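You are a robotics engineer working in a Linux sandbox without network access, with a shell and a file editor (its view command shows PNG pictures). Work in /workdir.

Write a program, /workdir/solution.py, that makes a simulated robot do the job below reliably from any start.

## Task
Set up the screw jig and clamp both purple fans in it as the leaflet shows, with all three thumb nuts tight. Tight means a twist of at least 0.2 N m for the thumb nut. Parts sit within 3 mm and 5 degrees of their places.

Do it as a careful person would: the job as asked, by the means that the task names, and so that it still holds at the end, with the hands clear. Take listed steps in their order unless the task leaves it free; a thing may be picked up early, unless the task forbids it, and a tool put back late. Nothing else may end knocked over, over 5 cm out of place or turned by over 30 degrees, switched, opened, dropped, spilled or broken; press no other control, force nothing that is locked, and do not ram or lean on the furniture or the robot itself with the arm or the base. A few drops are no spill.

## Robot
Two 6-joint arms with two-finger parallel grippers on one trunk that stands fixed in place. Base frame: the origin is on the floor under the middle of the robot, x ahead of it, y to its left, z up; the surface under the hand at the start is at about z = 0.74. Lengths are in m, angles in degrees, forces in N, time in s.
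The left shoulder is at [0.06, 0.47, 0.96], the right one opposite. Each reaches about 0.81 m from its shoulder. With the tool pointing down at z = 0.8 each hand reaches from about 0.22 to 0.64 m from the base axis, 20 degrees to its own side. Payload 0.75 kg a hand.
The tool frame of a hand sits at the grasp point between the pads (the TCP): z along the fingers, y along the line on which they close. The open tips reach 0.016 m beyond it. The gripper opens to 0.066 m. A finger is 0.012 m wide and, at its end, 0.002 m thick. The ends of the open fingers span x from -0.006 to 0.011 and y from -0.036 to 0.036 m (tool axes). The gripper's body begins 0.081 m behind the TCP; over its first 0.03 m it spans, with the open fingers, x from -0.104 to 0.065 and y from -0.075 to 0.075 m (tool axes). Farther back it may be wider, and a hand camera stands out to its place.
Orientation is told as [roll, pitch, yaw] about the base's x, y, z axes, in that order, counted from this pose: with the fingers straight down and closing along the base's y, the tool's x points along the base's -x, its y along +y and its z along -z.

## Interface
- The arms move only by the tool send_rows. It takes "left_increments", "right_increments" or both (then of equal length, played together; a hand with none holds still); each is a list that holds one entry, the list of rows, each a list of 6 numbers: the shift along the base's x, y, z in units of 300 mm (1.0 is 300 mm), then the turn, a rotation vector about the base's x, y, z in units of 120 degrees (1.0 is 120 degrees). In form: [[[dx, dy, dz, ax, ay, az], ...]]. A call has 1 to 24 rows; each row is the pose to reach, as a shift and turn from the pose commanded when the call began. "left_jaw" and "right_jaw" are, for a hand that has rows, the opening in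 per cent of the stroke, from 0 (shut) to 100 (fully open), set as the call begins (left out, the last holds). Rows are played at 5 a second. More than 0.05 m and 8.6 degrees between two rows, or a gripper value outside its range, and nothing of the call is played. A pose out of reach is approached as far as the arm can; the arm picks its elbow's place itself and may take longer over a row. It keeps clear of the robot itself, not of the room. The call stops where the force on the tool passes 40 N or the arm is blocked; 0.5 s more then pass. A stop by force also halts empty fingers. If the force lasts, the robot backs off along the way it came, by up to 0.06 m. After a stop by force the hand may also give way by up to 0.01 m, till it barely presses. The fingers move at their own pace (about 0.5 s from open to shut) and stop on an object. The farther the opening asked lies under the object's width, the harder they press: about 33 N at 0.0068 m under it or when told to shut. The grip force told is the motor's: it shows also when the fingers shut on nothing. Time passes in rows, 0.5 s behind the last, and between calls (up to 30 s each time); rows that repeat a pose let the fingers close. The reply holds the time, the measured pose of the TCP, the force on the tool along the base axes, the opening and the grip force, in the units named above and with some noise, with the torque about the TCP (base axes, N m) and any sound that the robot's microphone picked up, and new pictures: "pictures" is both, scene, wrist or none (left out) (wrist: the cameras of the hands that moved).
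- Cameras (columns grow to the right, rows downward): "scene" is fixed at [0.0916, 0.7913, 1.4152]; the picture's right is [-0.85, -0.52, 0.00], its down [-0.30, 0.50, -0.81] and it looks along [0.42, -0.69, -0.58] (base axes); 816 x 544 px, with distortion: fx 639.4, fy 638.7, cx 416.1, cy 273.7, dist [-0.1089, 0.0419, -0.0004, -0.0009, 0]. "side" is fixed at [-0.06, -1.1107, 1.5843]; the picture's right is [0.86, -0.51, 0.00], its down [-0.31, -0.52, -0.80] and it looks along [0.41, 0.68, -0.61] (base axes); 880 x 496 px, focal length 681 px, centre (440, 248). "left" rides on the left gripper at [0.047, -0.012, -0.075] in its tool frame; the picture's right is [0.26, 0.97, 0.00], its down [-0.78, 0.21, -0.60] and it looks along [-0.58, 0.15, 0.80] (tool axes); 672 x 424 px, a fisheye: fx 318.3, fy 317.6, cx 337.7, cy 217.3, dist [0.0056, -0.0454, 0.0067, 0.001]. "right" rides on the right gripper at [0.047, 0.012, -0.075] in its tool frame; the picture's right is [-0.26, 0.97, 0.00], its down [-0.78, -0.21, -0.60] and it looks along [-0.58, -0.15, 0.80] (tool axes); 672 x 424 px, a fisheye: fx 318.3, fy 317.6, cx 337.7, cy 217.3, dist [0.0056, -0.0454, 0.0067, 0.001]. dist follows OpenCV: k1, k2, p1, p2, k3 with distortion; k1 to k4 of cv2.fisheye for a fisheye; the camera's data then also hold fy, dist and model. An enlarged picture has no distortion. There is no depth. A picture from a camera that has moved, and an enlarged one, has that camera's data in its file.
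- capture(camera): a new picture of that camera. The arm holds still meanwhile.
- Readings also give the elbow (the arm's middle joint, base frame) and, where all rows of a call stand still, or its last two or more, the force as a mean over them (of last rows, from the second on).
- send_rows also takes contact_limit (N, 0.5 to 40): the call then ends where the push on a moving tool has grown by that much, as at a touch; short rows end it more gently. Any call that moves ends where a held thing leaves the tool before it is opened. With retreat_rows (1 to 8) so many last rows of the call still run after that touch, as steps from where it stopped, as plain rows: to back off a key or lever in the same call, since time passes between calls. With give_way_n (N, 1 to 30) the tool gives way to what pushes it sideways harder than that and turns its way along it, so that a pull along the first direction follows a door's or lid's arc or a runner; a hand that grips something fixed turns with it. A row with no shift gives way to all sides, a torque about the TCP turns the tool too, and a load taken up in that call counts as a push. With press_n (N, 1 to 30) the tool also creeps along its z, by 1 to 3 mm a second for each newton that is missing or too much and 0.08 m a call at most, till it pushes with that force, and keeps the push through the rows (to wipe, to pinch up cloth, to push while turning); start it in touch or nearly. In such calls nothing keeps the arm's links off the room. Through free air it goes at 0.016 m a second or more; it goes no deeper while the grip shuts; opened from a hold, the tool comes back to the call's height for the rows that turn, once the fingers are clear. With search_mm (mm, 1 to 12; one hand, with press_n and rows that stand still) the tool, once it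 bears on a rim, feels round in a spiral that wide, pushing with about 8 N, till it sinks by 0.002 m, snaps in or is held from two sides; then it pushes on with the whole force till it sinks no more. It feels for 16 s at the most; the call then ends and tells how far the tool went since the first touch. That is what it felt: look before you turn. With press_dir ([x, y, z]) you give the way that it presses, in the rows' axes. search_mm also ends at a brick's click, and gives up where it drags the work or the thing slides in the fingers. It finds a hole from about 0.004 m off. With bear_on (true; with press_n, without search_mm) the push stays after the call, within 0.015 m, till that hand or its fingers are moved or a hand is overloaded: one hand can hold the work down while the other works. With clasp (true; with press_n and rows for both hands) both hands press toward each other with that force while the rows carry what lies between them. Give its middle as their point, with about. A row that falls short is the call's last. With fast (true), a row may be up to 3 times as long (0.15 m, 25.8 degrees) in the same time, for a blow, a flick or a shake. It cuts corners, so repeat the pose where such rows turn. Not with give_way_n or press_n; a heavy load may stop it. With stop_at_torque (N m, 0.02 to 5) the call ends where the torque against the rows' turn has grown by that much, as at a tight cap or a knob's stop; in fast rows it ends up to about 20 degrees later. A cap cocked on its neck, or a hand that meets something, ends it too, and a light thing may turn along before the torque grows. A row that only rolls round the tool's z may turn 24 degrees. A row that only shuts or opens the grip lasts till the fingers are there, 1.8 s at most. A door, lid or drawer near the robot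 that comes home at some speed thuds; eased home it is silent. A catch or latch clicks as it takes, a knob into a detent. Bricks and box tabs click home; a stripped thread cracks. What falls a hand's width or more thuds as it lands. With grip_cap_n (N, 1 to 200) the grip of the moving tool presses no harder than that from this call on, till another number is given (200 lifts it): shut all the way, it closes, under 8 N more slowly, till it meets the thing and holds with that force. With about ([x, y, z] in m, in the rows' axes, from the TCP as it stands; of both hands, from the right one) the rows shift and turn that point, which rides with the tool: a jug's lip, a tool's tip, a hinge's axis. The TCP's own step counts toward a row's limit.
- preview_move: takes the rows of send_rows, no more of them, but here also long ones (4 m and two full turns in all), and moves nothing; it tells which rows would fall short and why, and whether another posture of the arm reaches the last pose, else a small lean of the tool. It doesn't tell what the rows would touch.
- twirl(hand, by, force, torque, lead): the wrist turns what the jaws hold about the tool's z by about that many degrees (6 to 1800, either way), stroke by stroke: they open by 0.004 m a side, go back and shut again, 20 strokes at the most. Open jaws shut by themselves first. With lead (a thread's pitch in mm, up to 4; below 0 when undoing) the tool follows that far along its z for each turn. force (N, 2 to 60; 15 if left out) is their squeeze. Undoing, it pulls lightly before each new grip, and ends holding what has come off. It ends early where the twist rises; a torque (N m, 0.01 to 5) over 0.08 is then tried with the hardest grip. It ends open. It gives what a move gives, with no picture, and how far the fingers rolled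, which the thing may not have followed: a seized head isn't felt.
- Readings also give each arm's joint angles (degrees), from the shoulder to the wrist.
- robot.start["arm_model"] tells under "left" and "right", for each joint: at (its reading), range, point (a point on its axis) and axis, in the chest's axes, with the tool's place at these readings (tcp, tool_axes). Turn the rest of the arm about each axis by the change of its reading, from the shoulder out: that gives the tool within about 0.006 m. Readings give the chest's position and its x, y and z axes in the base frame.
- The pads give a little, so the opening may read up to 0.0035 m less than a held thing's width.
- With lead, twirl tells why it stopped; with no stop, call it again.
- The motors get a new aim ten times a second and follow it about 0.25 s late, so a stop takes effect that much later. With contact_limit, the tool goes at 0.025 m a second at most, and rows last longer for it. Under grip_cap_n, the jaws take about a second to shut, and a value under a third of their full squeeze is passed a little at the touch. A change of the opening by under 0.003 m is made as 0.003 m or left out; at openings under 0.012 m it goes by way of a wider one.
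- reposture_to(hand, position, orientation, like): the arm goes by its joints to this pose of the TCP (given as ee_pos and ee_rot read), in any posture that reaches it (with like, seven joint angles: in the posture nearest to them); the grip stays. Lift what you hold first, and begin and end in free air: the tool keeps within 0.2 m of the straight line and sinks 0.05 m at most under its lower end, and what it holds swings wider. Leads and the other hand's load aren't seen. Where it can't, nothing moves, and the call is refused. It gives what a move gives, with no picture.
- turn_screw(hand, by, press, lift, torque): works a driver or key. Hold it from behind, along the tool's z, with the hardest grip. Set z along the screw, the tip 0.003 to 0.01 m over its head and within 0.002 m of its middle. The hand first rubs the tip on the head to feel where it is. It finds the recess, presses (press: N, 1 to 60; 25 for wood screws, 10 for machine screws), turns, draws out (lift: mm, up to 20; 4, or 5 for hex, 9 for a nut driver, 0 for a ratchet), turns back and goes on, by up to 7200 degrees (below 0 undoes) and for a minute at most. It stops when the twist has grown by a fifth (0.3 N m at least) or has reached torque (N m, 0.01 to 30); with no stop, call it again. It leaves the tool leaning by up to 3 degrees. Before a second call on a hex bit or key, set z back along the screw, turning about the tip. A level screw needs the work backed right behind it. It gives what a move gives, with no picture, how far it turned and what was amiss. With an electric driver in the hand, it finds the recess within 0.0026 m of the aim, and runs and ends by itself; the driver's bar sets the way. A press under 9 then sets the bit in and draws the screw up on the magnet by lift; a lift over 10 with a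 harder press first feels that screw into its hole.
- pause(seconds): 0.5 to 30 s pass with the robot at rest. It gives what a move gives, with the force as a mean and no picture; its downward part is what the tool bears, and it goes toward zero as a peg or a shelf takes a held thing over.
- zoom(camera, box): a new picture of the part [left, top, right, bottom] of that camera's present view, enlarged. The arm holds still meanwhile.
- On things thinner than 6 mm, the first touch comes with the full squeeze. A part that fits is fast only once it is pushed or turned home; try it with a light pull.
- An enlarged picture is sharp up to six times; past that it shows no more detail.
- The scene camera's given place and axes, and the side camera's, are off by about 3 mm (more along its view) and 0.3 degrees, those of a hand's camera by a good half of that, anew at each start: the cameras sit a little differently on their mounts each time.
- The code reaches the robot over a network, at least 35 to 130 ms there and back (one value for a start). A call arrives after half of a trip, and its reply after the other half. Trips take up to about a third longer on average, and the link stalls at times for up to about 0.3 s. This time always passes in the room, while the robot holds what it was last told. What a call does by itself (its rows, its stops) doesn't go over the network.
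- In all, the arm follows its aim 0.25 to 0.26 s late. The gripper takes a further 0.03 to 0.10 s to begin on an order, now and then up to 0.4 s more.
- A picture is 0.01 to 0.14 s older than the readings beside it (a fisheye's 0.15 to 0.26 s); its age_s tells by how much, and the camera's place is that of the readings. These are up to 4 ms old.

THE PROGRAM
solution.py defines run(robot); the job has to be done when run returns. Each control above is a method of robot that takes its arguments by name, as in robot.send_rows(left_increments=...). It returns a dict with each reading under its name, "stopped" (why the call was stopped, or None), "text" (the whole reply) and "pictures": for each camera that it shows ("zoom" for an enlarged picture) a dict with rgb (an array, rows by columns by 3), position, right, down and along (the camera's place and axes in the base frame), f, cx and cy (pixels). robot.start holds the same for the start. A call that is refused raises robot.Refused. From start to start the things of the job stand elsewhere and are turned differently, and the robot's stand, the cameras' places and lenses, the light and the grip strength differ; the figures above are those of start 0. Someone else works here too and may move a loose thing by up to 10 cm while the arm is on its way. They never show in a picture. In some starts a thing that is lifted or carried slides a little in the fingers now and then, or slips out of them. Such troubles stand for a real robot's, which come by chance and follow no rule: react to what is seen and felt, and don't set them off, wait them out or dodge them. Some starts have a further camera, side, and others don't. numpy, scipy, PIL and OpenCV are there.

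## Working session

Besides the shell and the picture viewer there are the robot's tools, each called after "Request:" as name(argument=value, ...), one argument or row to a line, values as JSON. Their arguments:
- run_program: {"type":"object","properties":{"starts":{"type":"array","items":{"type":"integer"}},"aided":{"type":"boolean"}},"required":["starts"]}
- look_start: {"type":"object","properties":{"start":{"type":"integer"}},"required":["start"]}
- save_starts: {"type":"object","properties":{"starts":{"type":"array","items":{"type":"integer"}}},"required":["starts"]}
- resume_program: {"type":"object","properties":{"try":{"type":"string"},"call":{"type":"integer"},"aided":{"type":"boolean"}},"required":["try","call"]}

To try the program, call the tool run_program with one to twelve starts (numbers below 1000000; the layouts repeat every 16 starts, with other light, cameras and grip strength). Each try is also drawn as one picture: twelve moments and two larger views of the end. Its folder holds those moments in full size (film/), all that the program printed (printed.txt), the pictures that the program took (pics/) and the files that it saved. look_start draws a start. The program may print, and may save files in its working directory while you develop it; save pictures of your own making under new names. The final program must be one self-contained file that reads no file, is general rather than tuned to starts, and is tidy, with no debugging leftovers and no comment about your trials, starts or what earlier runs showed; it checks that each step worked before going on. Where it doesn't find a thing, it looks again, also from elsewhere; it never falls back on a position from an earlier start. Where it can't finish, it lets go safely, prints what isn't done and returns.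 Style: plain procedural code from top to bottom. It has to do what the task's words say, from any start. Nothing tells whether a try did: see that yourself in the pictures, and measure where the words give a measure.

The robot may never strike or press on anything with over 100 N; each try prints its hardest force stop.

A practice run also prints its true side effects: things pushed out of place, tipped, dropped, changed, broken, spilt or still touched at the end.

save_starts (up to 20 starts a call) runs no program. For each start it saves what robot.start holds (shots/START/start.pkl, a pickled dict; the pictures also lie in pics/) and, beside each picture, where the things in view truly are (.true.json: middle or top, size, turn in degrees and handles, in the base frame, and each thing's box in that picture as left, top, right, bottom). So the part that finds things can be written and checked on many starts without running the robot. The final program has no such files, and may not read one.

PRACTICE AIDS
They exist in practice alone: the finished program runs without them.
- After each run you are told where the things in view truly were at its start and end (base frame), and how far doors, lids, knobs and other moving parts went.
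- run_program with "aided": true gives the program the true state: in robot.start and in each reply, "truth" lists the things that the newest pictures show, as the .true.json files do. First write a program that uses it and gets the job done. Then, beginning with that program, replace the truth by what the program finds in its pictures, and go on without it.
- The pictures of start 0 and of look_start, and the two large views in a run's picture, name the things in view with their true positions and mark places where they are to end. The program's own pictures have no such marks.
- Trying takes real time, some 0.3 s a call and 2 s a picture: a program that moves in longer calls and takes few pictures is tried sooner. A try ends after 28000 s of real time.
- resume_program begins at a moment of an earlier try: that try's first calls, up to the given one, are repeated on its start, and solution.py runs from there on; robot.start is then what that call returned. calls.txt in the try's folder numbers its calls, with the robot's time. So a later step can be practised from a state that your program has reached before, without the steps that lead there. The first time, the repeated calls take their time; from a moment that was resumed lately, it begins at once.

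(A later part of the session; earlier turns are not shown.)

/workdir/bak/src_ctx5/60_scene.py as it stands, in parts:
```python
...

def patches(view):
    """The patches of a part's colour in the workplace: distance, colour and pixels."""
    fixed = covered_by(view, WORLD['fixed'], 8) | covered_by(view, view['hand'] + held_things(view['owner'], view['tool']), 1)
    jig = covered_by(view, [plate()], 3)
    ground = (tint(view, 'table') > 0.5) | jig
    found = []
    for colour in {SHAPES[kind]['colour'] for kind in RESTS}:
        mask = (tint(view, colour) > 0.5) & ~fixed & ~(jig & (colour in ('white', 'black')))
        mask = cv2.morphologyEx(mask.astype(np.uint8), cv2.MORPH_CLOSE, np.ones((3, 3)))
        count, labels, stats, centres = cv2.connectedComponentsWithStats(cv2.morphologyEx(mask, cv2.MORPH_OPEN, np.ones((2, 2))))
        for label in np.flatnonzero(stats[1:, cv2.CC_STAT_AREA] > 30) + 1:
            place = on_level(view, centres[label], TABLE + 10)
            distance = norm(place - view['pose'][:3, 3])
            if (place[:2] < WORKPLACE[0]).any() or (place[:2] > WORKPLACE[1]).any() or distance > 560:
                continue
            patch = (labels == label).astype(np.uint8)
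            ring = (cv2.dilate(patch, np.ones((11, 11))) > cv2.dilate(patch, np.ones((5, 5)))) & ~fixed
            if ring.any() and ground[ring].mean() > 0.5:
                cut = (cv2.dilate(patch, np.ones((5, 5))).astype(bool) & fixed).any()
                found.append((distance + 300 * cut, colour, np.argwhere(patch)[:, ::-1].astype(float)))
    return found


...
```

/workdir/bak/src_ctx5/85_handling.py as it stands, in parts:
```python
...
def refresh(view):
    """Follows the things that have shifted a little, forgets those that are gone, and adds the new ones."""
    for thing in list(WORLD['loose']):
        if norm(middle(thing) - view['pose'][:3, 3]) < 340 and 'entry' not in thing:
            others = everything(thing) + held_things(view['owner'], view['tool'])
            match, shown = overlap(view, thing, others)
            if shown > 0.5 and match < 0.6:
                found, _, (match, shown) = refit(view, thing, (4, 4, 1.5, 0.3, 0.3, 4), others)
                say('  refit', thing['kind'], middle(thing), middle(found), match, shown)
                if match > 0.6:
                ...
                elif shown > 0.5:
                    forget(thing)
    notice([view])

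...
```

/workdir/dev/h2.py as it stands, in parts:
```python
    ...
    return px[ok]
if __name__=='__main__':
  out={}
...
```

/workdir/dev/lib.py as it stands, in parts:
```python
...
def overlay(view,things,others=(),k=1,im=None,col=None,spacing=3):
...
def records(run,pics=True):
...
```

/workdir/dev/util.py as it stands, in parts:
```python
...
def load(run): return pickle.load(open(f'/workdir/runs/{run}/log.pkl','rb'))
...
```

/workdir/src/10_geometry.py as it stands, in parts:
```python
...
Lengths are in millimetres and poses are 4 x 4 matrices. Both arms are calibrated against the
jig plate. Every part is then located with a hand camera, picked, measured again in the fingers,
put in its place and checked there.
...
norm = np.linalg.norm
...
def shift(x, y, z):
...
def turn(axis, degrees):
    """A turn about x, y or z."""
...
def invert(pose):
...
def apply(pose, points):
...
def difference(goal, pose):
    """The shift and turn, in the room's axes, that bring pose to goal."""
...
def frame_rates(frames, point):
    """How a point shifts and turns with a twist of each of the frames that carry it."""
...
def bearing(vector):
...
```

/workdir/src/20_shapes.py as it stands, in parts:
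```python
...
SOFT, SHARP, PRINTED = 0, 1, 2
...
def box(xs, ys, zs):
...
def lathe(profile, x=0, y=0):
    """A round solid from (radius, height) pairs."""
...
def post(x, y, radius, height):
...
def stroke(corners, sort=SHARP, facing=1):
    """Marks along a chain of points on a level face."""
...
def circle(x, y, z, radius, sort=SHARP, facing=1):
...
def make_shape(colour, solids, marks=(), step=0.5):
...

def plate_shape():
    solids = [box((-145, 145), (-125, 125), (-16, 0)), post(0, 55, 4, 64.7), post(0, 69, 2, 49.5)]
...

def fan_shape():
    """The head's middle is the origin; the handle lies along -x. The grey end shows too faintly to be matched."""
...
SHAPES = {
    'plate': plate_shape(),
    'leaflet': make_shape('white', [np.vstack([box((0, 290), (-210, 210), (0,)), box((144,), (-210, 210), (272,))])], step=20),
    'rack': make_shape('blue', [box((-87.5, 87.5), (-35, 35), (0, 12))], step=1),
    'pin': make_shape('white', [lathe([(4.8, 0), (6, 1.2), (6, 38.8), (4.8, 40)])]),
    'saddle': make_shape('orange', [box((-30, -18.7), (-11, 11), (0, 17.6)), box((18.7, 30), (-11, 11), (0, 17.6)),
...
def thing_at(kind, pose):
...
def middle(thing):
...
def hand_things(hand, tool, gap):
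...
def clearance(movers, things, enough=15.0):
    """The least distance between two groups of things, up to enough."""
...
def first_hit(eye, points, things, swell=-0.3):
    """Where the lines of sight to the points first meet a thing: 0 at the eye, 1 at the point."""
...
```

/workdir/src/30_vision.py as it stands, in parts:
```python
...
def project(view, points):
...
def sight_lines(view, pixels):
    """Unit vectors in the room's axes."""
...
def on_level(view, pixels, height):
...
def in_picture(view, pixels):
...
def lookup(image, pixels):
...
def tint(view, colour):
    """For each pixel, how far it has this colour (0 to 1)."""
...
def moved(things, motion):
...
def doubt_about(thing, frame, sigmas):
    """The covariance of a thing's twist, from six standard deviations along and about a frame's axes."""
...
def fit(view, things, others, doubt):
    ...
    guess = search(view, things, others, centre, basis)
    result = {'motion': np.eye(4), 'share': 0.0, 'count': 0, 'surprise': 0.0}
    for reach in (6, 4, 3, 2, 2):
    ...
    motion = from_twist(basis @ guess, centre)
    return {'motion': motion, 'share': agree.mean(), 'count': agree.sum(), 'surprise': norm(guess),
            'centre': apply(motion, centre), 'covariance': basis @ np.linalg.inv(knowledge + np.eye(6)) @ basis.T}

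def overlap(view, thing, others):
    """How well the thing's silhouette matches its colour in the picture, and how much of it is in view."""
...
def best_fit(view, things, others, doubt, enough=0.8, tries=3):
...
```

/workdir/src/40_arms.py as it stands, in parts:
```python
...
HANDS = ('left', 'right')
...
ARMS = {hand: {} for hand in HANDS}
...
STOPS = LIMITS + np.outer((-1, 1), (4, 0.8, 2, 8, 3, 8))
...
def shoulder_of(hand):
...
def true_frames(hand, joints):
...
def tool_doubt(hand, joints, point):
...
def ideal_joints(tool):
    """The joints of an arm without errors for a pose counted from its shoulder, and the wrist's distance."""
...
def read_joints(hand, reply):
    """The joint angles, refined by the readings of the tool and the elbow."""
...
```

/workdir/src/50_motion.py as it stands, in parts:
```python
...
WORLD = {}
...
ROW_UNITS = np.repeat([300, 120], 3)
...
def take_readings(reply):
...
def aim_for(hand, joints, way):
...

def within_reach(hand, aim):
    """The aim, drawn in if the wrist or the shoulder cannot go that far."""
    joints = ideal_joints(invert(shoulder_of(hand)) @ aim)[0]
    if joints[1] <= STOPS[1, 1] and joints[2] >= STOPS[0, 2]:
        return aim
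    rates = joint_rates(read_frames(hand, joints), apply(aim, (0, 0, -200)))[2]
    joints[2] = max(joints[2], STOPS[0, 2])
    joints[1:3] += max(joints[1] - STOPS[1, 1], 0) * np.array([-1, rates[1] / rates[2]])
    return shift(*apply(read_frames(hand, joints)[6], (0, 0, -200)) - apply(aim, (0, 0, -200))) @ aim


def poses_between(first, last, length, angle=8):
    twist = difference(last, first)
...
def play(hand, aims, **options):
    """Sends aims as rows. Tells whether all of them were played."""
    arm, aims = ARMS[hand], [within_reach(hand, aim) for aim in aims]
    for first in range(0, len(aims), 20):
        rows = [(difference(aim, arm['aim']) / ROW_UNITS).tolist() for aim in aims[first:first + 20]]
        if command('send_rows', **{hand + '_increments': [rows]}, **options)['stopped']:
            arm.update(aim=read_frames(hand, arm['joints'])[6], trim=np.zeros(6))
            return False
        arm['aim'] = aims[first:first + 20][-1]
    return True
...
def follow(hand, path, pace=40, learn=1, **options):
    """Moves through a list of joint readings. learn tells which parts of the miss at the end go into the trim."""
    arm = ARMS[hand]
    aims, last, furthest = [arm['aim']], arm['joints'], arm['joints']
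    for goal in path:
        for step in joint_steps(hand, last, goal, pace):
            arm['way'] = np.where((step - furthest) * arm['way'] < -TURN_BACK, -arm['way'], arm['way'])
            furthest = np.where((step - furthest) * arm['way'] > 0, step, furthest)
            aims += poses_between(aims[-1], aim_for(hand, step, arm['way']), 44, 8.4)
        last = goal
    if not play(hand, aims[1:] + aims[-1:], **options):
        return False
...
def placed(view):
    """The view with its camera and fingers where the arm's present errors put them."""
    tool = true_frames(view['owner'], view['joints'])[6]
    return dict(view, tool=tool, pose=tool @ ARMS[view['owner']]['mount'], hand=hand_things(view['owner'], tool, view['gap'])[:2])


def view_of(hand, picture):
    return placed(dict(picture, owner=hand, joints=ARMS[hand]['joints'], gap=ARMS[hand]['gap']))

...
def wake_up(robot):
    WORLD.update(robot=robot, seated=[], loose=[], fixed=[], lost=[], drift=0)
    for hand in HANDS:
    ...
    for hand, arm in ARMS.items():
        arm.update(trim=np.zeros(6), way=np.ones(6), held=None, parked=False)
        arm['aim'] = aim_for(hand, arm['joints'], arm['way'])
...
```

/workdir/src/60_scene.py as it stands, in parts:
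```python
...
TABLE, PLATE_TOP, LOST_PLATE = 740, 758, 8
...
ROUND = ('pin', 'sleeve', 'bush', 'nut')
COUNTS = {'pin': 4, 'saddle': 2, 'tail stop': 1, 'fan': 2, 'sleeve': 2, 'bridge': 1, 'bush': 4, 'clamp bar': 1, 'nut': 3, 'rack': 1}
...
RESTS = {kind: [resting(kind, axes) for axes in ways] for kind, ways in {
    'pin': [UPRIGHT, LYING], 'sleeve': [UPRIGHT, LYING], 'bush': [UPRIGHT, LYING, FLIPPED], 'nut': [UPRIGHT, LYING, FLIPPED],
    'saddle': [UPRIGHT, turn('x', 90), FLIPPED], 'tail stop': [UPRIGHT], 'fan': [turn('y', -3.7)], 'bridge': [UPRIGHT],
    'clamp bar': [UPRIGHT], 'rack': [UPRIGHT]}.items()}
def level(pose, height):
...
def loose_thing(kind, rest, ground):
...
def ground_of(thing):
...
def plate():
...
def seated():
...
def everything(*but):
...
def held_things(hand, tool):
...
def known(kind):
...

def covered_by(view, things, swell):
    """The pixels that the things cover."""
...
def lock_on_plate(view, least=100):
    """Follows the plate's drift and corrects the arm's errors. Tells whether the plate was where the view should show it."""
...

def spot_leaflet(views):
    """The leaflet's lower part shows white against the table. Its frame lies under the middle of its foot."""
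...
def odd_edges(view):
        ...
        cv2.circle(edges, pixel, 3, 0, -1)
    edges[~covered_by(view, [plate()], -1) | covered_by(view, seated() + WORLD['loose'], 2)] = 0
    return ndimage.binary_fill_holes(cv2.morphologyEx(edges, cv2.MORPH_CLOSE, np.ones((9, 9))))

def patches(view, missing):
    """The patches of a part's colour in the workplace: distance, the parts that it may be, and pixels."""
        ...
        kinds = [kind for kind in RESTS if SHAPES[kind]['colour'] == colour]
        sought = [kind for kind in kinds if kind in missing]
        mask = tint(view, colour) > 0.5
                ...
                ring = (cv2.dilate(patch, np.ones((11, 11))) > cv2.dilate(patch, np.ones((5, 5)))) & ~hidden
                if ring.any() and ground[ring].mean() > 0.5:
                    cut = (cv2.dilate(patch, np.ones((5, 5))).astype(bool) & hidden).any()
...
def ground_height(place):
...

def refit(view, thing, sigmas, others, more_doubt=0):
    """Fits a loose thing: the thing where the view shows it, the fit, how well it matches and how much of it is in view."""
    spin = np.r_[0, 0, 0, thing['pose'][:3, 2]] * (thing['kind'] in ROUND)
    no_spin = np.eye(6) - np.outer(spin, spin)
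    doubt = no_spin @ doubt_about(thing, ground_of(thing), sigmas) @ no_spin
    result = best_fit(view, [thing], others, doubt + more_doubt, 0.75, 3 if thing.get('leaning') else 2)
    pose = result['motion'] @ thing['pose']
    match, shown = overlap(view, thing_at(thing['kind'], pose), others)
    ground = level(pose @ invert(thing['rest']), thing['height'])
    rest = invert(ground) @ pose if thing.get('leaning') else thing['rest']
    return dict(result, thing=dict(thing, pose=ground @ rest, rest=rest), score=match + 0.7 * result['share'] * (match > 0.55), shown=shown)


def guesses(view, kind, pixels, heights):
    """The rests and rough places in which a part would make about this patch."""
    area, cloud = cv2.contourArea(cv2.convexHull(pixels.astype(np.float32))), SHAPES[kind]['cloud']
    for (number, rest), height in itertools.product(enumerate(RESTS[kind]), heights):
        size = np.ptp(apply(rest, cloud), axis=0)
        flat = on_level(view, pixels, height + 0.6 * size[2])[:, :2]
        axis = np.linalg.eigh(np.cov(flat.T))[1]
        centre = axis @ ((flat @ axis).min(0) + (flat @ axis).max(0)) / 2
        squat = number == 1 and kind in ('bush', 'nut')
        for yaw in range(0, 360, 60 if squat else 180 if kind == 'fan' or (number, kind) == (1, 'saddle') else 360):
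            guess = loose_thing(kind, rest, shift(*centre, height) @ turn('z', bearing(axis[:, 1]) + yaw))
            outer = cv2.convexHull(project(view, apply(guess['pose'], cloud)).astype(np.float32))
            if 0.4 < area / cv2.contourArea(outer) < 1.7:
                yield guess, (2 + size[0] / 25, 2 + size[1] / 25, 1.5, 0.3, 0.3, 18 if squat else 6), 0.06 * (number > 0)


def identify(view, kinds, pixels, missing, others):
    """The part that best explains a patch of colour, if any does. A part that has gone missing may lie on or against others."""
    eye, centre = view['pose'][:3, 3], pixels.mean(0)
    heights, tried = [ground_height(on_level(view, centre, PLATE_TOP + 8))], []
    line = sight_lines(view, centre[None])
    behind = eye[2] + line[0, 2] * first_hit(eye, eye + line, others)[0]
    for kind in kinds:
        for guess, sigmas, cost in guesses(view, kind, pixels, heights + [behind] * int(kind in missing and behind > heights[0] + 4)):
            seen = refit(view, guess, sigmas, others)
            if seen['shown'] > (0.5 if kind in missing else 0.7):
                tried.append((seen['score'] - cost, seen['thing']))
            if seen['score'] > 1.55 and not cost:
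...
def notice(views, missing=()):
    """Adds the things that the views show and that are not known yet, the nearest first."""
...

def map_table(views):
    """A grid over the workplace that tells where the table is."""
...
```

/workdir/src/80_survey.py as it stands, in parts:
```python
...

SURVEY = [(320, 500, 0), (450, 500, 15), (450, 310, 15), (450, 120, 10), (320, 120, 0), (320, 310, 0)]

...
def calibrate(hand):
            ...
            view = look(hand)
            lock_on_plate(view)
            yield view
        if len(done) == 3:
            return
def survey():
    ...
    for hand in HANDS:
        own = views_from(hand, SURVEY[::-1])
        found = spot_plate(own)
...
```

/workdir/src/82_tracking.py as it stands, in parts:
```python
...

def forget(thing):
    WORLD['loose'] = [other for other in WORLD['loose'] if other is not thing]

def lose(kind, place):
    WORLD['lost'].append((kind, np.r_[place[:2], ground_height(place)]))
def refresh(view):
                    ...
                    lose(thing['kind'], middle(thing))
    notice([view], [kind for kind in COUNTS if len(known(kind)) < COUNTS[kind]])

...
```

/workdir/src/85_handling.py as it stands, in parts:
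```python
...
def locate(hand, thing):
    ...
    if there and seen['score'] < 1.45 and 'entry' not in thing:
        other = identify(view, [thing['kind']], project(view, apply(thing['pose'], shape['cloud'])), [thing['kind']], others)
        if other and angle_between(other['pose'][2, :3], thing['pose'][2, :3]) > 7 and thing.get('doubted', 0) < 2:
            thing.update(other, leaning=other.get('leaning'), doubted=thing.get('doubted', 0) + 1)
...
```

```bash
cd /workdir && cp -r src bak/src_ctx7a && python3 - <<'E'
import re
def sub(f,a,b,n=1):
    s=open('src/'+f).read(); assert s.count(a)>=1,(f,a); s=s.replace(a,b) if n==0 else s.replace(a,b,n); open('src/'+f,'w').write(s)
# --- reach and rows
s=open('src/50_motion.py').read()
a=s.index('def within_reach'); b=s.index('def poses_between')
s=s[:a]+'''def within_reach(hand, aim):
    """The aim, drawn in at the same height if the elbow or the shoulder cannot go that far."""
    inward = (shoulder_of(hand)[:3, 3] - apply(aim, (0, 0, -200))) * (1, 1, 0)
    for _ in range(200):
        joints = ideal_joints(invert(shoulder_of(hand)) @ aim)[0]
        if joints[1] <= STOPS[1, 1] and joints[2] >= STOPS[0, 2]:
            break
        aim = shift(*0.2 * inward / norm(inward)) @ aim
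    return aim


'''+s[b:]
open('src/50_motion.py','w').write(s)
sub('50_motion.py','''    arm, aims = ARMS[hand], [within_reach(hand, aim) for aim in aims]
    for first in range(0, len(aims), 20):
        rows = [(difference(aim, arm['aim']) / ROW_UNITS).tolist() for aim in aims[first:first + 20]]
''','''    arm = ARMS[hand]
    steps = [arm['aim']]
    for aim in aims:
        steps += poses_between(steps[-1], within_reach(hand, aim), 46, 8.4)
    for first in range(1, len(steps), 20):
        rows = [(difference(aim, arm['aim']) / ROW_UNITS).tolist() for aim in steps[first:first + 20]]
''')
sub('50_motion.py',"arm['aim'] = aims[first:first + 20][-1]","arm['aim'] = steps[first:first + 20][-1]")
sub('50_motion.py',"aims, last, furthest = [arm['aim']], arm['joints'], arm['joints']","aims, last, furthest = [], arm['joints'], arm['joints']")
sub('50_motion.py',"aims += poses_between(aims[-1], aim_for(hand, step, arm['way']), 44, 8.4)","aims.append(aim_for(hand, step, arm['way']))")
sub('50_motion.py',"play(hand, aims[1:] + aims[-1:], **options)","play(hand, aims + aims[-1:], **options)")
# --- white balance
sub('50_motion.py','''    """The view with its camera and fingers where the arm's present errors put them."""
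    tool = true_frames(view['owner'], view['joints'])[6]
    return dict(view, tool=tool, pose=tool @ ARMS[view['owner']]['mount'], hand=hand_things(view['owner'], tool, view['gap'])[:2])
''','''    """The view without its colour cast, and with its camera and fingers where the arm's present errors put them."""
    arm, tool = ARMS[view['owner']], true_frames(view['owner'], view['joints'])[6]
    return dict(view, rgb=cv2.transform(view['raw'], np.diag(arm['gains'])), tool=tool, pose=tool @ arm['mount'],
                hand=hand_things(view['owner'], tool, view['gap'])[:2])
''')
sub('50_motion.py',"return placed(dict(picture, owner=hand,","return placed(dict(picture, raw=picture['rgb'], owner=hand,")
sub('50_motion.py',"held=None, parked=False)","gains=np.ones(3), held=None, parked=False)")
sub('50_motion.py',"WORLD.update(robot=robot, seated=[], loose=[], fixed=[], lost=[], drift=0)","WORLD.update(robot=robot, plate=shift(0, 0, 0), drift=0, seated=[], loose=[], fixed=[], lost=[], false=[])")
sub('60_scene.py','''def spot_leaflet(views):''','''def balance_white(hand, views):
    """Takes the camera's colour cast from the plate. A little blue is left, which makes the steel parts grey."""
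    points = apply(WORLD['plate'], box(np.linspace(-130, 130, 14), np.linspace(-85, 115, 10), (0,)))
    pixels = [project(view, points) for view in views]
    colours = np.vstack([lookup(view['raw'], at[in_picture(view, at)]) for view, at in zip(views, pixels)])
    colours = colours[(colours.min(1) > 100) & (colours.max(1) < 252)]
    if len(colours) > 20:
        ARMS[hand]['gains'] = np.median(colours[:, 1:2] / colours, 0) * (1, 1, 1.04)


def spot_leaflet(views):''')
sub('80_survey.py','''                lock_on_plate(view)
        views += own''','''                lock_on_plate(view)
        balance_white(hand, [placed(view) for view in own])
        views += own''')
E
cat > dev/sv.py <<'E'
exec(open('/workdir/dev/lib.py').read())
NAMES={'locating pin':'pin','guide bush':'bush','handle saddle':'saddle','purple hand fan':'fan','spacer sleeve':'sleeve','tail stop':'tail stop'}
def load_state(W,A):
    WORLD.update(W); WORLD.setdefault('false',[])
    for k in HANDS:
        g=ARMS[k].get('gains',np.ones(3)); ARMS[k].clear(); ARMS[k].update(A[k]); ARMS[k].setdefault('gains',g)
def survey_views(run,R=None):
    R=R or records(run,False); W,A,n,clock=pickle.load(open(sorted(glob.glob(f'runs/{run}/snap_*'))[0],'rb')); views=[]
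    for k in HANDS: ARMS[k].clear()
    for i in range(1,n+1):
        if R[i][0]=='capture':
            h=R[i][1]['camera']; p=dict(R[i][2]['pictures'][h]); p['raw']=cv2.imdecode(p['rgb'],1)
            views.append(dict(p,owner=h,joints=read_joints(h,R[i][2]),gap=1000*R[i][2][h+'_grip_width'],n=i))
    load_state(W,A)
    for h in HANDS: balance_white(h,[placed(v) for v in views if v['owner']==h][:6])
    return R,[placed(v) for v in views]
def state_view(R,i):
    h=R[i][1]['camera']; p=dict(R[i][2]['pictures'][h]); p['rgb']=cv2.imdecode(p['rgb'],1)
    load_state(*R[i][2]['state']); take_readings(R[i][2]); return view_of(h,p)
E
cat > dev/h6.py <<'E'
exec(open('/workdir/dev/sv.py').read())
say=lambda *a:None
for run in sorted(sum([glob.glob('runs/'+a+'*') for a in sys.argv[1:]],[])):
    run=run.split('/')[-1]
    if not glob.glob(f'runs/{run}/snap_*'): continue
    R,views=survey_views(run); WORLD['loose']=[]; t=time.time(); notice(views)
    print(run,[ARMS[h]['gains'].round(2).tolist() for h in HANDS],'%.0fs'%(time.time()-t),'miscount',{k:len(known(k))-COUNTS[k] for k in COUNTS if len(known(k))!=COUNTS[k]},
      'odd',[(t['kind'],middle(t).round().tolist()) for t in WORLD['loose'] if t['pose'][2,2]<0.9],'low',[(t['kind'],round(t['score'],2)) for t in WORLD['loose'] if t.get('score',2)<1.33],flush=True)
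E
python3 dev/h6.py 022 023
```

```text
Traceback (most recent call last):
  File "/workdir/dev/h6.py", line 6, in <module>
    R,views=survey_views(run); WORLD['loose']=[]; t=time.time(); notice(views)
            ~~~~~~~~~~~~^^^^^
  File "<string>", line 13, in survey_views
  File "/workdir/src/40_arms.py", line 136, in read_joints
    told, side = reply[hand + '_joint angles'], -SIDE[hand]
                 ~~~~~^^^^^^^^^^^^^^^^^^^^^^^^
KeyError: 'left_joint angles'
```

```bash
cd /workdir && python3 - <<'E'
s=open('dev/sv.py').read()
s=s.replace("""        if R[i][0]=='capture':
            h=""","""        if 'left_joint angles' in R[i][2]: last=R[i][2]
        if R[i][0]=='capture':
            h=""").replace("read_joints(h,R[i][2]),gap=1000*R[i][2][h+'_grip_width']","read_joints(h,last),gap=1000*last[h+'_grip_width']")
open('dev/sv.py','w').write(s)
E
python3 dev/h6.py 022 023
```

```text
022_start0 [[1.02, 1.0, 1.01], [1.01, 1.0, 1.01]] 29s miscount {'pin': 1} odd [] low []
022_start3 [[0.98, 1.0, 1.03], [0.97, 1.0, 1.04]] 22s miscount {} odd [] low []
022_start4 [[0.99, 1.0, 1.04], [0.99, 1.0, 1.04]] 25s miscount {'fan': -1, 'sleeve': 1} odd [('sleeve', [540.0, 336.0, 750.0]), ('bush', [311.0, 284.0, 750.0])] low []
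022_start8 [[1.07, 1.0, 1.01], [1.0, 1.0, 1.04]] 16s miscount {'fan': -1, 'sleeve': 1} odd [('sleeve', [569.0, 298.0, 750.0])] low []
023_start1 [[0.99, 1.0, 1.05], [1.02, 1.0, 1.04]] 21s miscount {} odd [] low []
023_start10 [[1.0, 1.0, 1.06], [1.02, 1.0, 1.06]] 26s miscount {'pin': 1} odd [('bush', [302.0, 452.0, 750.0]), ('pin', [197.0, 474.0, 746.0])] low []
023_start11 [[0.98, 1.0, 1.05], [0.95, 1.0, 1.06]] 25s miscount {'pin': -1, 'fan': -1, 'sleeve': 1} odd [('sleeve', [417.0, 319.0, 750.0])] low []
023_start12 [[0.99, 1.0, 1.01], [1.0, 1.0, 1.01]] 25s miscount {} odd [('bush', [348.0, 254.0, 750.0])] low []
023_start13 [[1.0, 1.0, 1.08], [1.0, 1.0, 1.08]] 22s miscount {} odd [('bush', [334.0, 609.0, 748.0])] low []
023_start14 [[1.05, 1.0, 1.03], [1.01, 1.0, 1.04]] 21s miscount {} odd [] low []
023_start15 [[1.0, 1.0, 1.01], [1.02, 1.0, 1.01]] 30s miscount {} odd [] low []
023_start2 [[0.95, 1.0, 1.11], [0.96, 1.0, 1.09]] 28s miscount {} odd [] low []
023_start5 [[0.97, 1.0, 1.05], [1.0, 1.0, 1.02]] 18s miscount {} odd [] low []
023_start6 [[0.99, 1.0, 1.05], [0.93, 1.0, 1.07]] 23s miscount {} odd [] low []
023_start9 [[0.98, 1.0, 1.05], [1.07, 1.0, 1.02]] 23s miscount {} odd [] low []
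```

```bash
cd /workdir && cat > dev/ed.py <<'E'
def sub(f,a,b):
    s=open('/workdir/src/'+f).read(); assert s.count(a)==1,(f,s.count(a),a); open('/workdir/src/'+f,'w').write(s.replace(a,b))
def block(f,first,nxt,new):
    s=open('/workdir/src/'+f).read(); a=s.index(first); b=s.index(nxt,a+1) if nxt else len(s); open('/workdir/src/'+f,'w').write(s[:a]+new+s[b:])
E
python3 - <<'E'
exec(open('dev/ed.py').read())
block('20_shapes.py','def plate_shape','def fan_shape','''def studs():
    """The studs and dowels that stand on the plate."""
    pairs = [(118, -61.5, 4, 57), (37.8, -61.5, 3, 12), (86.2, -61.5, 3, 12), (75, -96.5, 3, 12)]
    return [post(0, 55, 4, 64.7), post(0, 69, 2, 49.5)] + [post(x * side, *rest) for side in (-1, 1) for x, *rest in pairs]


def plate_shape():
    marks = []
    for side in (-1, 1):
        x = 62.1 * side + 0.35
        marks += [circle(24.7 * side, 92.3, 0, 6.3), circle(99.3 * side, 92.3, 0, 6.3), circle(x, 55, 0, 44.7, PRINTED),
                  stroke([(x - 17.9, 12, 0), (x - 17.9, -87, 0), (x + 17.9, -87, 0), (x + 17.9, 12, 0)], PRINTED)]
    return make_shape('white', [box((-145, 145), (-125, 125), (-16, 0))] + studs(), marks, 1)


''')
sub('20_shapes.py',"""    'plate': plate_shape(),
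""","""    'plate': plate_shape(),
    'studs and label': make_shape('white', studs() + [box((-52, 52), (-120, -100), (-1, 0))], step=20),
""")
sub('60_scene.py',"covered_by(view, seated() + WORLD['loose'], 2)] = 0","covered_by(view, busy, 2)] = 0")
sub('60_scene.py',"""    edges[~covered_by(view, [plate()], -1)""","""    busy = [thing_at('studs and label', WORLD['plate'])] + seated() + WORLD['loose']
    edges[~covered_by(view, [plate()], -1)""")
sub('60_scene.py','def patches(view, missing):','def patches(view):')
sub('60_scene.py',"sought = [kind for kind in kinds if kind in missing]","sought = [kind for kind in kinds if astray(kind)]")
sub('60_scene.py','''def covered_by(view''','''def missing(kind):
    return len(known(kind)) < COUNTS[kind]


def astray(kind):
    """Whether a part of this kind has gone from its place or from the fingers. It may then lie on or against anything."""
    return missing(kind) and any(other == kind for other, _ in WORLD['lost'])


def forget(*things):
    WORLD['loose'] = [thing for thing in WORLD['loose'] if all(thing is not other for other in things)]


def covered_by(view''')
block('82_tracking.py','def forget(thing)','def lose','')
block('60_scene.py','def refit','def map_table','''def refit(view, thing, sigmas, others, more_doubt=0):
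    """Fits a loose thing: the fit, the thing where the view shows it with a score for the match, and how much of it is in view."""
    spin = np.r_[0, 0, 0, thing['pose'][:3, 2]] * (thing['kind'] in ROUND)
    no_spin = np.eye(6) - np.outer(spin, spin)
    doubt = no_spin @ doubt_about(thing, ground_of(thing), sigmas) @ no_spin
    result = best_fit(view, [thing], others, doubt + more_doubt, 0.75, 3 if thing.get('leaning') else 2)
    pose = result['motion'] @ thing['pose']
    match, shown = overlap(view, thing_at(thing['kind'], pose), others)
    ground = level(pose @ invert(thing['rest']), thing['height'])
    rest = invert(ground) @ pose if thing.get('leaning') else thing['rest']
    score = match + 0.7 * result['share'] * (match > 0.55)
    return dict(result, thing=dict(thing, pose=ground @ rest, rest=rest, score=score), score=score, shown=shown)


def guesses(view, kind, pixels, heights):
    """The rests and rough places in which a part would make about this patch, each with its doubt and its cost."""
    area, cloud = cv2.contourArea(cv2.convexHull(pixels.astype(np.float32))), SHAPES[kind]['cloud']
    for (number, rest), height in itertools.product(enumerate(RESTS[kind]), heights):
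        size = np.ptp(apply(rest, cloud), axis=0)
        flat = on_level(view, pixels, height + 0.6 * size[2])[:, :2]
        axis = np.linalg.eigh(np.cov(flat.T))[1]
        centre = axis @ ((flat @ axis).min(0) + (flat @ axis).max(0)) / 2
        squat = number == 1 and kind in ('bush', 'nut')
        cost = 0 if number == 0 else 0.06 if astray(kind) else 0.15
        for yaw in range(0, 360, 60 if squat else 180 if kind == 'fan' or (number, kind) == (1, 'saddle') else 360):
            guess = loose_thing(kind, rest, shift(*centre, height) @ turn('z', bearing(axis[:, 1]) + yaw))
            outer = cv2.convexHull(project(view, apply(guess['pose'], cloud)).astype(np.float32))
            if 0.4 < area / cv2.contourArea(outer) < 1.7:
                yield guess, (2 + size[0] / 25, 2 + size[1] / 25, 1.5, 0.3, 0.3, 18 if squat else 6), cost


def identify(view, kinds, pixels, others, doubtful=False):
    """The part that best explains a patch of colour, if any does. One that is astray or doubtful may lie on or against others."""
    eye, centre = view['pose'][:3, 3], pixels.mean(0)
    heights, tried = [ground_height(on_level(view, centre, PLATE_TOP + 8))], []
    line = sight_lines(view, centre[None])
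    behind = eye[2] + line[0, 2] * first_hit(eye, eye + line, others)[0]
    anyhow = [kind for kind in kinds if doubtful or astray(kind)]
    for kind in kinds:
        for guess, sigmas, cost in guesses(view, kind, pixels, heights + [behind] * int(kind in anyhow and behind > heights[0] + 4)):
            seen = refit(view, guess, sigmas, others)
            if seen['shown'] > (0.5 if doubtful or missing(kind) else 0.7):
                tried.append(dict(seen['thing'], score=seen['score'] - cost))
            if seen['score'] > 1.55 and not cost:
                break
    for thing in sorted(tried, key=lambda thing: -thing['score'])[:3]:
        propped = thing['kind'] in anyhow and clearance(moved([thing], shift(0, 0, 9)), others, 8) < 8
        if propped and max(other['score'] for other in tried) < 1.45:
            seen = refit(view, dict(thing, pose=shift(0, 0, 5) @ thing['pose'], leaning=True), (6, 6, 6, 10, 10, 10), others)
            tried.append(dict(seen['thing'], score=seen['score'] - 0.12))
    thing = max(tried, key=lambda thing: thing['score'], default=None)
    if thing and thing['score'] > 1: say('  identify', thing['kind'], thing['score'], middle(thing), thing['pose'][2, :3], thing.get('leaning'))
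    grey_on_plate = thing and SHAPES[thing['kind']]['colour'] == 'white' and thing['height'] > TABLE
    return thing if thing and thing['score'] > (1.45 if grey_on_plate else 1.15) else None


def admit(thing):
    """Adds a newly seen thing, in place of any that would be in its way and were seen less well."""
    depth = -5 if astray(thing['kind']) else -2
    rivals = [other for other in WORLD['loose'] + seated() + WORLD['false']
              if norm(middle(thing) - middle(other)) < 9 or clearance([thing], [other], 1) < depth]
    if all(other.get('score', np.inf) < thing['score'] - 0.1 for other in rivals):
        forget(*rivals)
        WORLD['loose'].append(thing)
        say('  noticed', thing['kind'], middle(thing), thing['pose'][2, :3], [other['kind'] for other in rivals])


def notice(views):
    """Adds the things that the views show and that are not known yet, the nearest first."""
    found = [(rank, view, kinds, pixels) for view in views for rank, kinds, pixels in patches(view)]
    for _, view, kinds, pixels in sorted(found, key=lambda patch: patch[0]):
        eye, colour = view['pose'][:3, 3], SHAPES[kinds[0]]['colour']
        hues = ('yellow', 'brass', 'orange') if colour in ('yellow', 'brass', 'orange') else (colour,)
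        alike = [thing for thing in seated() + WORLD['loose'] if SHAPES[thing['kind']]['colour'] in hues
                 or (thing['kind'] in ('fan', 'rack') and colour in ('white', 'black'))]
        points = eye + sight_lines(view, pixels[::1 + len(pixels) // 60])
        explained = np.isfinite(first_hit(eye, points, alike, 5)).mean() > 0.6
        weak = [thing for thing in alike if thing.get('score', np.inf) < 1.3 and np.isfinite(first_hit(eye, points, [thing], 3)).mean() > 0.6]
        wanted = [kind for kind in kinds if missing(kind) and len(views) == 1 and len(pixels) > 120]
        if explained and not weak:
            kinds = wanted
        thing = kinds and identify(view, kinds, pixels, everything(*weak))
        if thing:
            admit(thing)


''')
sub('82_tracking.py',"notice([view], [kind for kind in COUNTS if len(known(kind)) < COUNTS[kind]])","notice([view])")
sub('85_handling.py',"[thing['kind']], others)\n","others, True)\n")
E
python3 dev/h6.py 022 023
```

```text
022_start0 [[1.02, 1.0, 1.01], [1.01, 1.0, 1.01]] 28s miscount {'pin': 1} odd [] low [('pin', np.float64(1.32))]
022_start3 [[0.98, 1.0, 1.03], [0.97, 1.0, 1.04]] 21s miscount {} odd [] low []
022_start4 [[0.99, 1.0, 1.04], [0.99, 1.0, 1.04]] 26s miscount {'bush': -1} odd [] low []
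022_start8 [[1.07, 1.0, 1.01], [1.0, 1.0, 1.04]] 20s miscount {} odd [] low []
023_start1 [[0.99, 1.0, 1.05], [1.02, 1.0, 1.04]] 36s miscount {} odd [] low []
023_start10 [[1.0, 1.0, 1.06], [1.02, 1.0, 1.06]] 30s miscount {'pin': 1} odd [('pin', [197.0, 474.0, 746.0])] low [('pin', np.float64(1.3))]
023_start11 [[0.98, 1.0, 1.05], [0.95, 1.0, 1.06]] 27s miscount {'pin': -1} odd [] low []
023_start12 [[0.99, 1.0, 1.01], [1.0, 1.0, 1.01]] 21s miscount {} odd [('bush', [347.0, 252.0, 750.0])] low [('bush', np.float64(1.24))]
023_start13 [[1.0, 1.0, 1.08], [1.0, 1.0, 1.08]] 21s miscount {} odd [] low []
023_start14 [[1.05, 1.0, 1.03], [1.01, 1.0, 1.04]] 19s miscount {} odd [] low []
023_start15 [[1.0, 1.0, 1.01], [1.02, 1.0, 1.01]] 35s miscount {} odd [] low []
023_start2 [[0.95, 1.0, 1.11], [0.96, 1.0, 1.09]] 23s miscount {} odd [] low [('bush', np.float64(1.25))]
023_start5 [[0.97, 1.0, 1.05], [1.0, 1.0, 1.02]] 15s miscount {} odd [] low []
023_start6 [[0.99, 1.0, 1.05], [0.93, 1.0, 1.07]] 15s miscount {} odd [] low []
023_start9 [[0.98, 1.0, 1.05], [1.07, 1.0, 1.02]] 20s miscount {} odd [] low [('bush', np.float64(1.32))]
```

```bash
cd /workdir && cat > dev/h7.py <<'E'
exec(open('/workdir/dev/sv.py').read())
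say0=say; say=lambda *a:None
def crops(views,p,n=6,r=45):
    out=[]
    for v in sorted(views,key=lambda v:norm(v['pose'][:3,3]-p)):
        u=project(v,np.array([p]))
        if in_picture(v,u)[0] and np.isinf(first_hit(v['pose'][:3,3],np.array([p]),v['hand']))[0] and len(out)<n:
            im=cv2.getRectSubPix(v['rgb'],(2*r,2*r),tuple(map(float,u[0]))); im=cv2.resize(im,None,fx=2,fy=2,interpolation=cv2.INTER_CUBIC); cv2.putText(im,'%d %d'%(v['n'],norm(v['pose'][:3,3]-p)),(2,12),0,.4,(255,255,0)); out.append(im)
    return np.hstack(out+[np.zeros((4*r,4*r,3),np.uint8)]*(n-len(out)))
rows=[]
def truth_in_world(R,run):
    k=run.split('start')[1]; T=json.load(open(f'shots/{int(k)%16}/pics/000_scene.true.json')); T=T if isinstance(T,list) else T['things']
    pl=[t for t in T if t['name']=='jig plate'][0]; P=shift(*np.array(pl['centre'][:2])*1000,758)@turn('z',pl['yaw'])
    return [(NAMES[t['name']],apply(WORLD['plate']@invert(P),np.array(t['centre'])*1000)) for t in T if t['name'] in NAMES]
if __name__=='__main__':
  for run in sys.argv[1:]:
    R,views=survey_views(run); WORLD['loose']=[]; notice(views); T=truth_in_world(R,run)
    for k,p in T:
        if k!='fan' and not any(norm(middle(t)-p)<12 and t['pose'][2,2]>.9 for t in known(k)): print(run,'missed',k,p); rows.append(crops(views,p))
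    for t in WORLD['loose']:
        if t['kind'] in('pin','bush','sleeve') and not any(norm(middle(t)-p)<12 for k,p in T if k==t['kind']): print(run,'extra',t['kind'],middle(t),t['score']); rows.append(crops(views,middle(t)))
  cv2.imwrite('v/a.png',np.vstack(rows)[:,:,::-1])
E
python3 dev/h7.py 022_start0 022_start4 023_start10 023_start11 023_start12
```

```text
022_start0 extra pin [233.03 365.76 760.  ] 1.3217948717948715
022_start4 missed bush [309.05 280.64 750.  ]
023_start10 extra pin [197.19 473.83 746.  ] 1.2962390566374844
023_start11 missed pin [226.96 188.14 760.  ]
023_start12 missed bush [344.84 248.7  750.  ]
```

View /workdir/v/a.png

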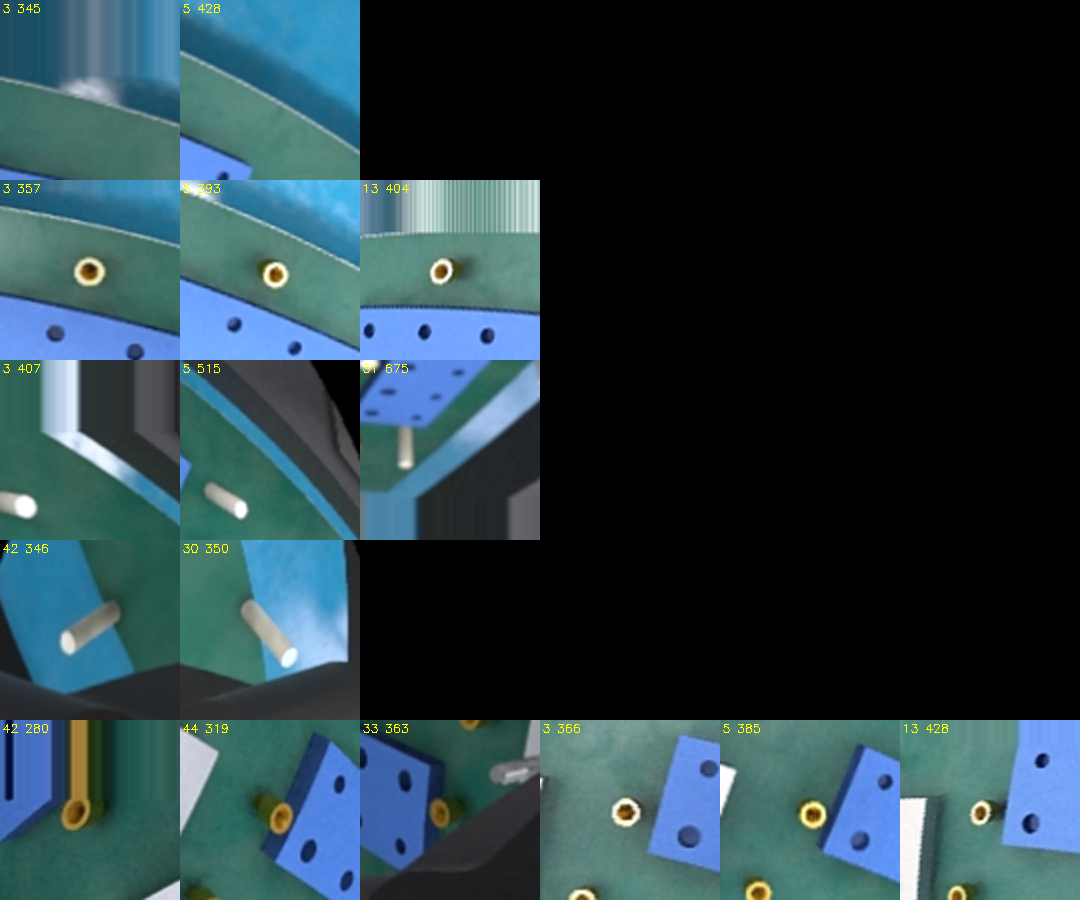

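```bash
cd /workdir && python3 - <<'E'
exec(open('dev/ed.py').read())
sub('60_scene.py',"ground[ring].mean() > 0.5:","ground[ring].mean() > 0.3:")
sub('60_scene.py','''def admit(thing):''','''def on_firm_ground(view, thing):
    """Whether the table shows all round the thing. Glints on the floor behind its edge can pass for steel parts."""
    eye, ground = view['pose'][:3, 3], ground_of(thing)
    half = np.ptp(apply(thing['rest'], SHAPES[thing['kind']]['cloud']), axis=0) / 2 + 6
    points = apply(ground, lathe([(1.2, 0)]).clip(-1, 1) * half)
    pixels = project(view, points)
    shown = in_picture(view, pixels) & (first_hit(eye, points, everything() + view['hand'] + [thing], 1.5) > 1)
    return (lookup(tint(view, 'table'), pixels[shown]) > 0.5).sum() >= 0.65 * shown.sum()


def admit(thing):''')
sub('60_scene.py',"""        if thing:
            admit(thing)""","""        if thing and (thing['height'] > TABLE or colour not in ('white', 'black') or on_firm_ground(view, thing)):
            admit(thing)""")
sub('80_survey.py',"SURVEY = [(320, 500, 0), (450, 500, 15), (450, 310, 15), (450, 120, 10), (320, 120, 0), (320, 310, 0)]",
"SURVEY = [(300, 120, -20), (300, 310, -20), (300, 500, -20), (360, 500, 0), (360, 310, 0), (350, 120, 0),\n          (450, 120, 10), (450, 310, 15), (450, 500, 15)]")
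sub('80_survey.py',"SURVEY[::-1])","SURVEY)")
# --- ends
sub('30_vision.py',"result = {'motion': np.eye(4), 'share': 0.0, 'count': 0, 'surprise': 0.0}","result = {'motion': np.eye(4), 'share': 0.0, 'count': 0, 'ends': 0.0, 'surprise': 0.0}")
sub('30_vision.py',"""    return {'motion': motion, 'share': agree.mean(), 'count': agree.sum(), 'surprise': norm(guess),
""","""    across = np.abs(rows[:, 3:6] @ (motion @ things[0]['pose'])[:3, 0]) < 0.7
    return {'motion': motion, 'share': agree.mean(), 'count': agree.sum(), 'ends': (agree[across].sum() + 1) / (across.sum() + 1), 'surprise': norm(guess),
""")
E
cat > dev/h8.py <<'E'
exec(open('/workdir/dev/sv.py').read())
import re
say=lambda *a:None
for run in sorted(sum([glob.glob('runs/'+a+'*') for a in sys.argv[1:]],[])):
    run=run.split('/')[-1]; L=open(f'runs/{run}/log.txt').read().split('\n')
    if not any('MARK tail' in l for l in L): continue
    R,_=survey_views(run); kind=None; out=[]
    for l in L:
        if 'MARK' in l: kind=l.split('MARK ')[1]
        if kind in('tail stop','bridge','clamp bar','fan') and ('  locate' in l or '   held' in l):
            i=int(l[1:].split()[0]); v=state_view(R,i); h=v['owner']
            if 'locate' in l:
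                t=min([t for t in WORLD['loose'] if t['kind']==kind],key=lambda t:norm(middle(t)-v['tool'][:3,3]))
                r=refit(v,t,(2.5+SHAPES[kind]['radius']/20,3,.5,.2,.2,3),everything(t),2*tool_doubt(h,v['joints'],middle(t))); tag='L'
            else:
                part=held_things(h,v['tool'])[0]; c=frame_rates([v['tool']],middle(part))*np.array([2,.3,2,1,2.5,.7])*1.5
                r=best_fit(v,[part],everything(),doubt_about(part,v['tool'],np.array([1,.3,1,1.5,.5,1])*.3)+c@c.T); tag='h'
            out.append('%s%s%d:%d/%d'%(kind[0],tag,i,100*r['share'],100*r['ends']))
    print(run,' '.join(out),flush=True)
E
python3 dev/h8.py 022 023; python3 dev/h6.py 022_start0 022_start4 023_start10 023_start11
```

```text
022_start0 tL194:84/100 th200:97/93 th203:99/100 th214:99/100 fL222:76/68 fh228:78/64 fh230:80/71 fh237:80/69 fL245:72/65 fh251:75/53 fh253:73/50 fh261:78/62 bL316:100/100 bh322:100/100 bh325:99/100 bh337:100/100 bh340:99/100 bh350:99/100 cL442:100/100 cL457:100/100 ch464:100/100 ch467:100/100 ch471:100/100 cL490:100/100 ch499:98/96 ch502:91/83 ch512:86/72
022_start3 tL197:84/100 th203:95/100 th206:92/96 th211:96/100 fL220:79/74 fh226:78/77 fh228:78/77 fh240:73/69 fh243:71/64 fh245:68/63 fh248:76/70 fh253:71/74 fL270:79/76 fh276:75/66 fh278:76/66 fh286:78/73 fL296:80/77 fh302:78/73 fh304:80/77 fh309:79/74 fh312:80/76 fh322:79/73 fL332:80/76 fh338:76/72 fh341:82/79 fh351:75/70 fh354:70/61 fh359:73/72 bL415:100/100 bh421:100/100 bh424:100/100 bh432:100/100 bh435:99/100 bh447:99/100 bh450:99/100 bh460:98/100 cL558:78/64 ch564:84/83 ch568:81/72 ch570:76/68 ch575:78/69
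022_start4 tL179:89/100 th185:95/100 th188:98/100 th198:97/100 fL207:63/41 fh215:56/35 fh218:70/47 fh223:67/46 fL241:69/60 fh247:79/60 fh250:79/66 fh256:81/69 fL272:73/67 fh278:77/71 fh281:72/63 fh289:71/67 fL298:78/66 fh307:66/49 fh312:69/48 fh318:71/52 bL371:100/100 bh377:100/100 bh379:98/98 bh388:99/100 cL528:100/100 ch534:100/100 ch537:100/100 ch541:100/100 cL550:100/100 ch557:99/100 ch560:93/96 ch570:98/96
022_start8 tL192:100/100 th198:78/55 th201:86/78 th212:70/60 fL222:67/64 fh228:76/58 fh230:75/57 fh234:76/55 fL243:81/79 fh249:83/79 fh252:82/74 fh266:82/72 fL277:75/69 fh283:74/54 fh285:75/58 fh291:76/61 fL299:68/58 fh308:50/41 fh310:47/42 fh313:45/44 fh318:43/49 fL334:70/66 fh340:45/48 fh342:55/54 fh354:60/58 fh357:61/60 fh369:55/53 bL427:100/100 bh433:100/100 bh435:99/98 bh445:92/100 bh448:98/98 bh459:92/100 bh462:98/98 bh472:99/100 cL628:100/100 ch637:99/100 ch639:98/98 ch650:98/100 ch653:97/95 ch661:96/95
023_start1 tL209:99/93 th217:99/100 th220:97/100 th225:100/100 fL234:77/65 fh240:83/79 fh242:82/76 fh250:83/76 fL258:71/68 fh266:77/61 fh268:76/58 fh277:75/63 bL368:99/100 bh374:100/100 bh377:97/97 bh387:95/87 bh390:94/87 bh401:98/98 cL557:100/100 ch564:99/100 ch567:99/100 ch572:100/100 cL576:100/100 cL581:100/100 ch590:100/100 ch592:99/100 ch606:95/100
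023_start12 tL192:97/100 th199:95/87 th202:96/97 th208:98/96 fL217:76/63 fh223:73/59 fh225:76/62 fh233:74/60 fL241:76/65 fh247:79/65 fh249:80/64 fh257:79/66 bL330:100/100 bh336:100/100 bh339:100/100 bh349:100/100 bh352:99/100 bh361:100/100 bh364:100/100 bh376:99/100 cL483:100/100 ch490:93/89 ch495:95/93 ch504:86/77
023_start13 tL179:58/36 th186:85/87 th189:80/13 th195:80/37 th198:81/7 th206:75/13 th209:81/34 th218:82/76 th221:87/100 th232:88/100 th235:82/100 th246:72/36 th249:42/30 th252:89/16 th256:84/14 tL260:10/15
023_start14 tL239:94/92 th248:91/85 th251:99/100 th260:94/68 fL270:76/73 fh276:75/77 fh278:73/74 fh285:72/66 fL293:76/65 fh299:75/64 fh301:74/59 fh307:73/63 bL397:100/100 bh403:100/100 bh407:96/97 bh415:100/100 cL512:100/100 ch518:100/100 ch521:100/100 ch527:100/100 cL531:100/100 cL537:88/77 ch543:76/74 ch545:76/67 ch556:81/78
023_start15 tL212:95/100 th218:94/100 th221:91/100 th228:88/100 fL236:79/69 fh242:80/71 fh245:85/79 fh251:86/82 fL255:77/67 fL260:72/64 fh266:75/52 fh269:77/57 fh278:77/55 fL286:81/70 fh292:76/64 fh294:79/72 fh301:80/70 bL371:100/100 bh377:100/100 bh380:99/100 bh387:99/100 cL496:100/100 ch502:98/95 ch506:97/100 ch512:97/92
023_start5 tL176:98/88 tL187:0/6 tL190:94/96 th196:91/95 th200:99/100 th206:96/95 fL215:75/61 fh222:74/58 fh224:80/66 fh231:75/61 fL239:77/65 fh246:74/52 fh248:77/64 fh255:76/59 bL318:100/100 bh324:97/93 bh328:99/100 bh338:99/100 cL427:100/100 ch433:97/100 ch436:99/100 ch440:97/100 cL444:100/100 cL449:100/100 ch456:100/100 ch458:97/100 ch465:96/98
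023_start9 tL188:98/100 th194:95/92 th197:93/96 th204:95/96 fL213:74/63 fh219:82/77 fh222:83/74 fh229:82/72 fL236:45/65 fL242:70/66 fh248:78/60 fh250:80/62 fh257:70/55 bL345:100/100 bh351:99/100 bh354:98/98 bh362:99/100 cL455:100/100 ch462:98/97 ch465:98/100 ch471:99/100 cL475:100/100 cL481:100/100 ch487:92/100 ch489:95/93 ch495:92/94
022_start0 [[1.02, 1.0, 1.01], [1.01, 1.0, 1.01]] 28s miscount {'pin': 1} odd [] low [('pin', np.float64(1.32))]
022_start4 [[0.99, 1.0, 1.04], [0.99, 1.0, 1.04]] 18s miscount {'bush': -1} odd [] low []
023_start10 [[1.0, 1.0, 1.06], [1.02, 1.0, 1.06]] 23s miscount {'pin': 1} odd [('pin', [197.0, 474.0, 746.0])] low [('pin', np.float64(1.29))]
023_start11 [[0.98, 1.0, 1.05], [0.95, 1.0, 1.06]] 23s miscount {'pin': -1} odd [] low [('pin', np.float64(1.31))]
```

```bash
cd /workdir && cat > dev/h9.py <<'E'
exec(open('/workdir/dev/sv.py').read())
say0=say; say=lambda *a:None
ims=[]
for run,p in (('022_start0',(233,366,760)),('023_start10',(197,474,746)),('023_start11',(227,188,760))):
    R,views=survey_views(run); WORLD['loose']=[t for t in WORLD['loose'] if norm(middle(t)-p)>15]
    for v in views:
        for rank,kinds,px in patches(v):
            if 'pin' in kinds and norm(px.mean(0)-project(v,np.array(p,float)))<25:
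                t=identify(v,kinds,px,everything()); print(run,v['n'],len(px),t and (t['kind'],t['score'],middle(t),on_firm_ground(v,t)))
                im=overlay(v,[t]) if t else v['rgb'].copy(); m=tint(v,'table')>.5; im[m]=im[m]//2+np.uint8([0,0,100])
                ims.append(cv2.resize(cv2.getRectSubPix(im,(100,100),tuple(px.mean(0))),None,fx=3,fy=3))
cv2.imwrite('v/a.png',np.hstack(ims)[:,:,::-1])
E
python3 dev/h9.py
```

```text
022_start0 3 193 ('pin', np.float64(1.3199575371549894), array([233.  , 365.77, 760.  ]), np.True_)
023_start10 3 263 ('pin', np.float64(1.2995876288659796), array([197.16, 473.61, 746.  ]), np.True_)
023_start11 30 222 ('pin', np.float64(1.267985904039035), array([222.06, 202.45, 746.  ]), np.False_)
```

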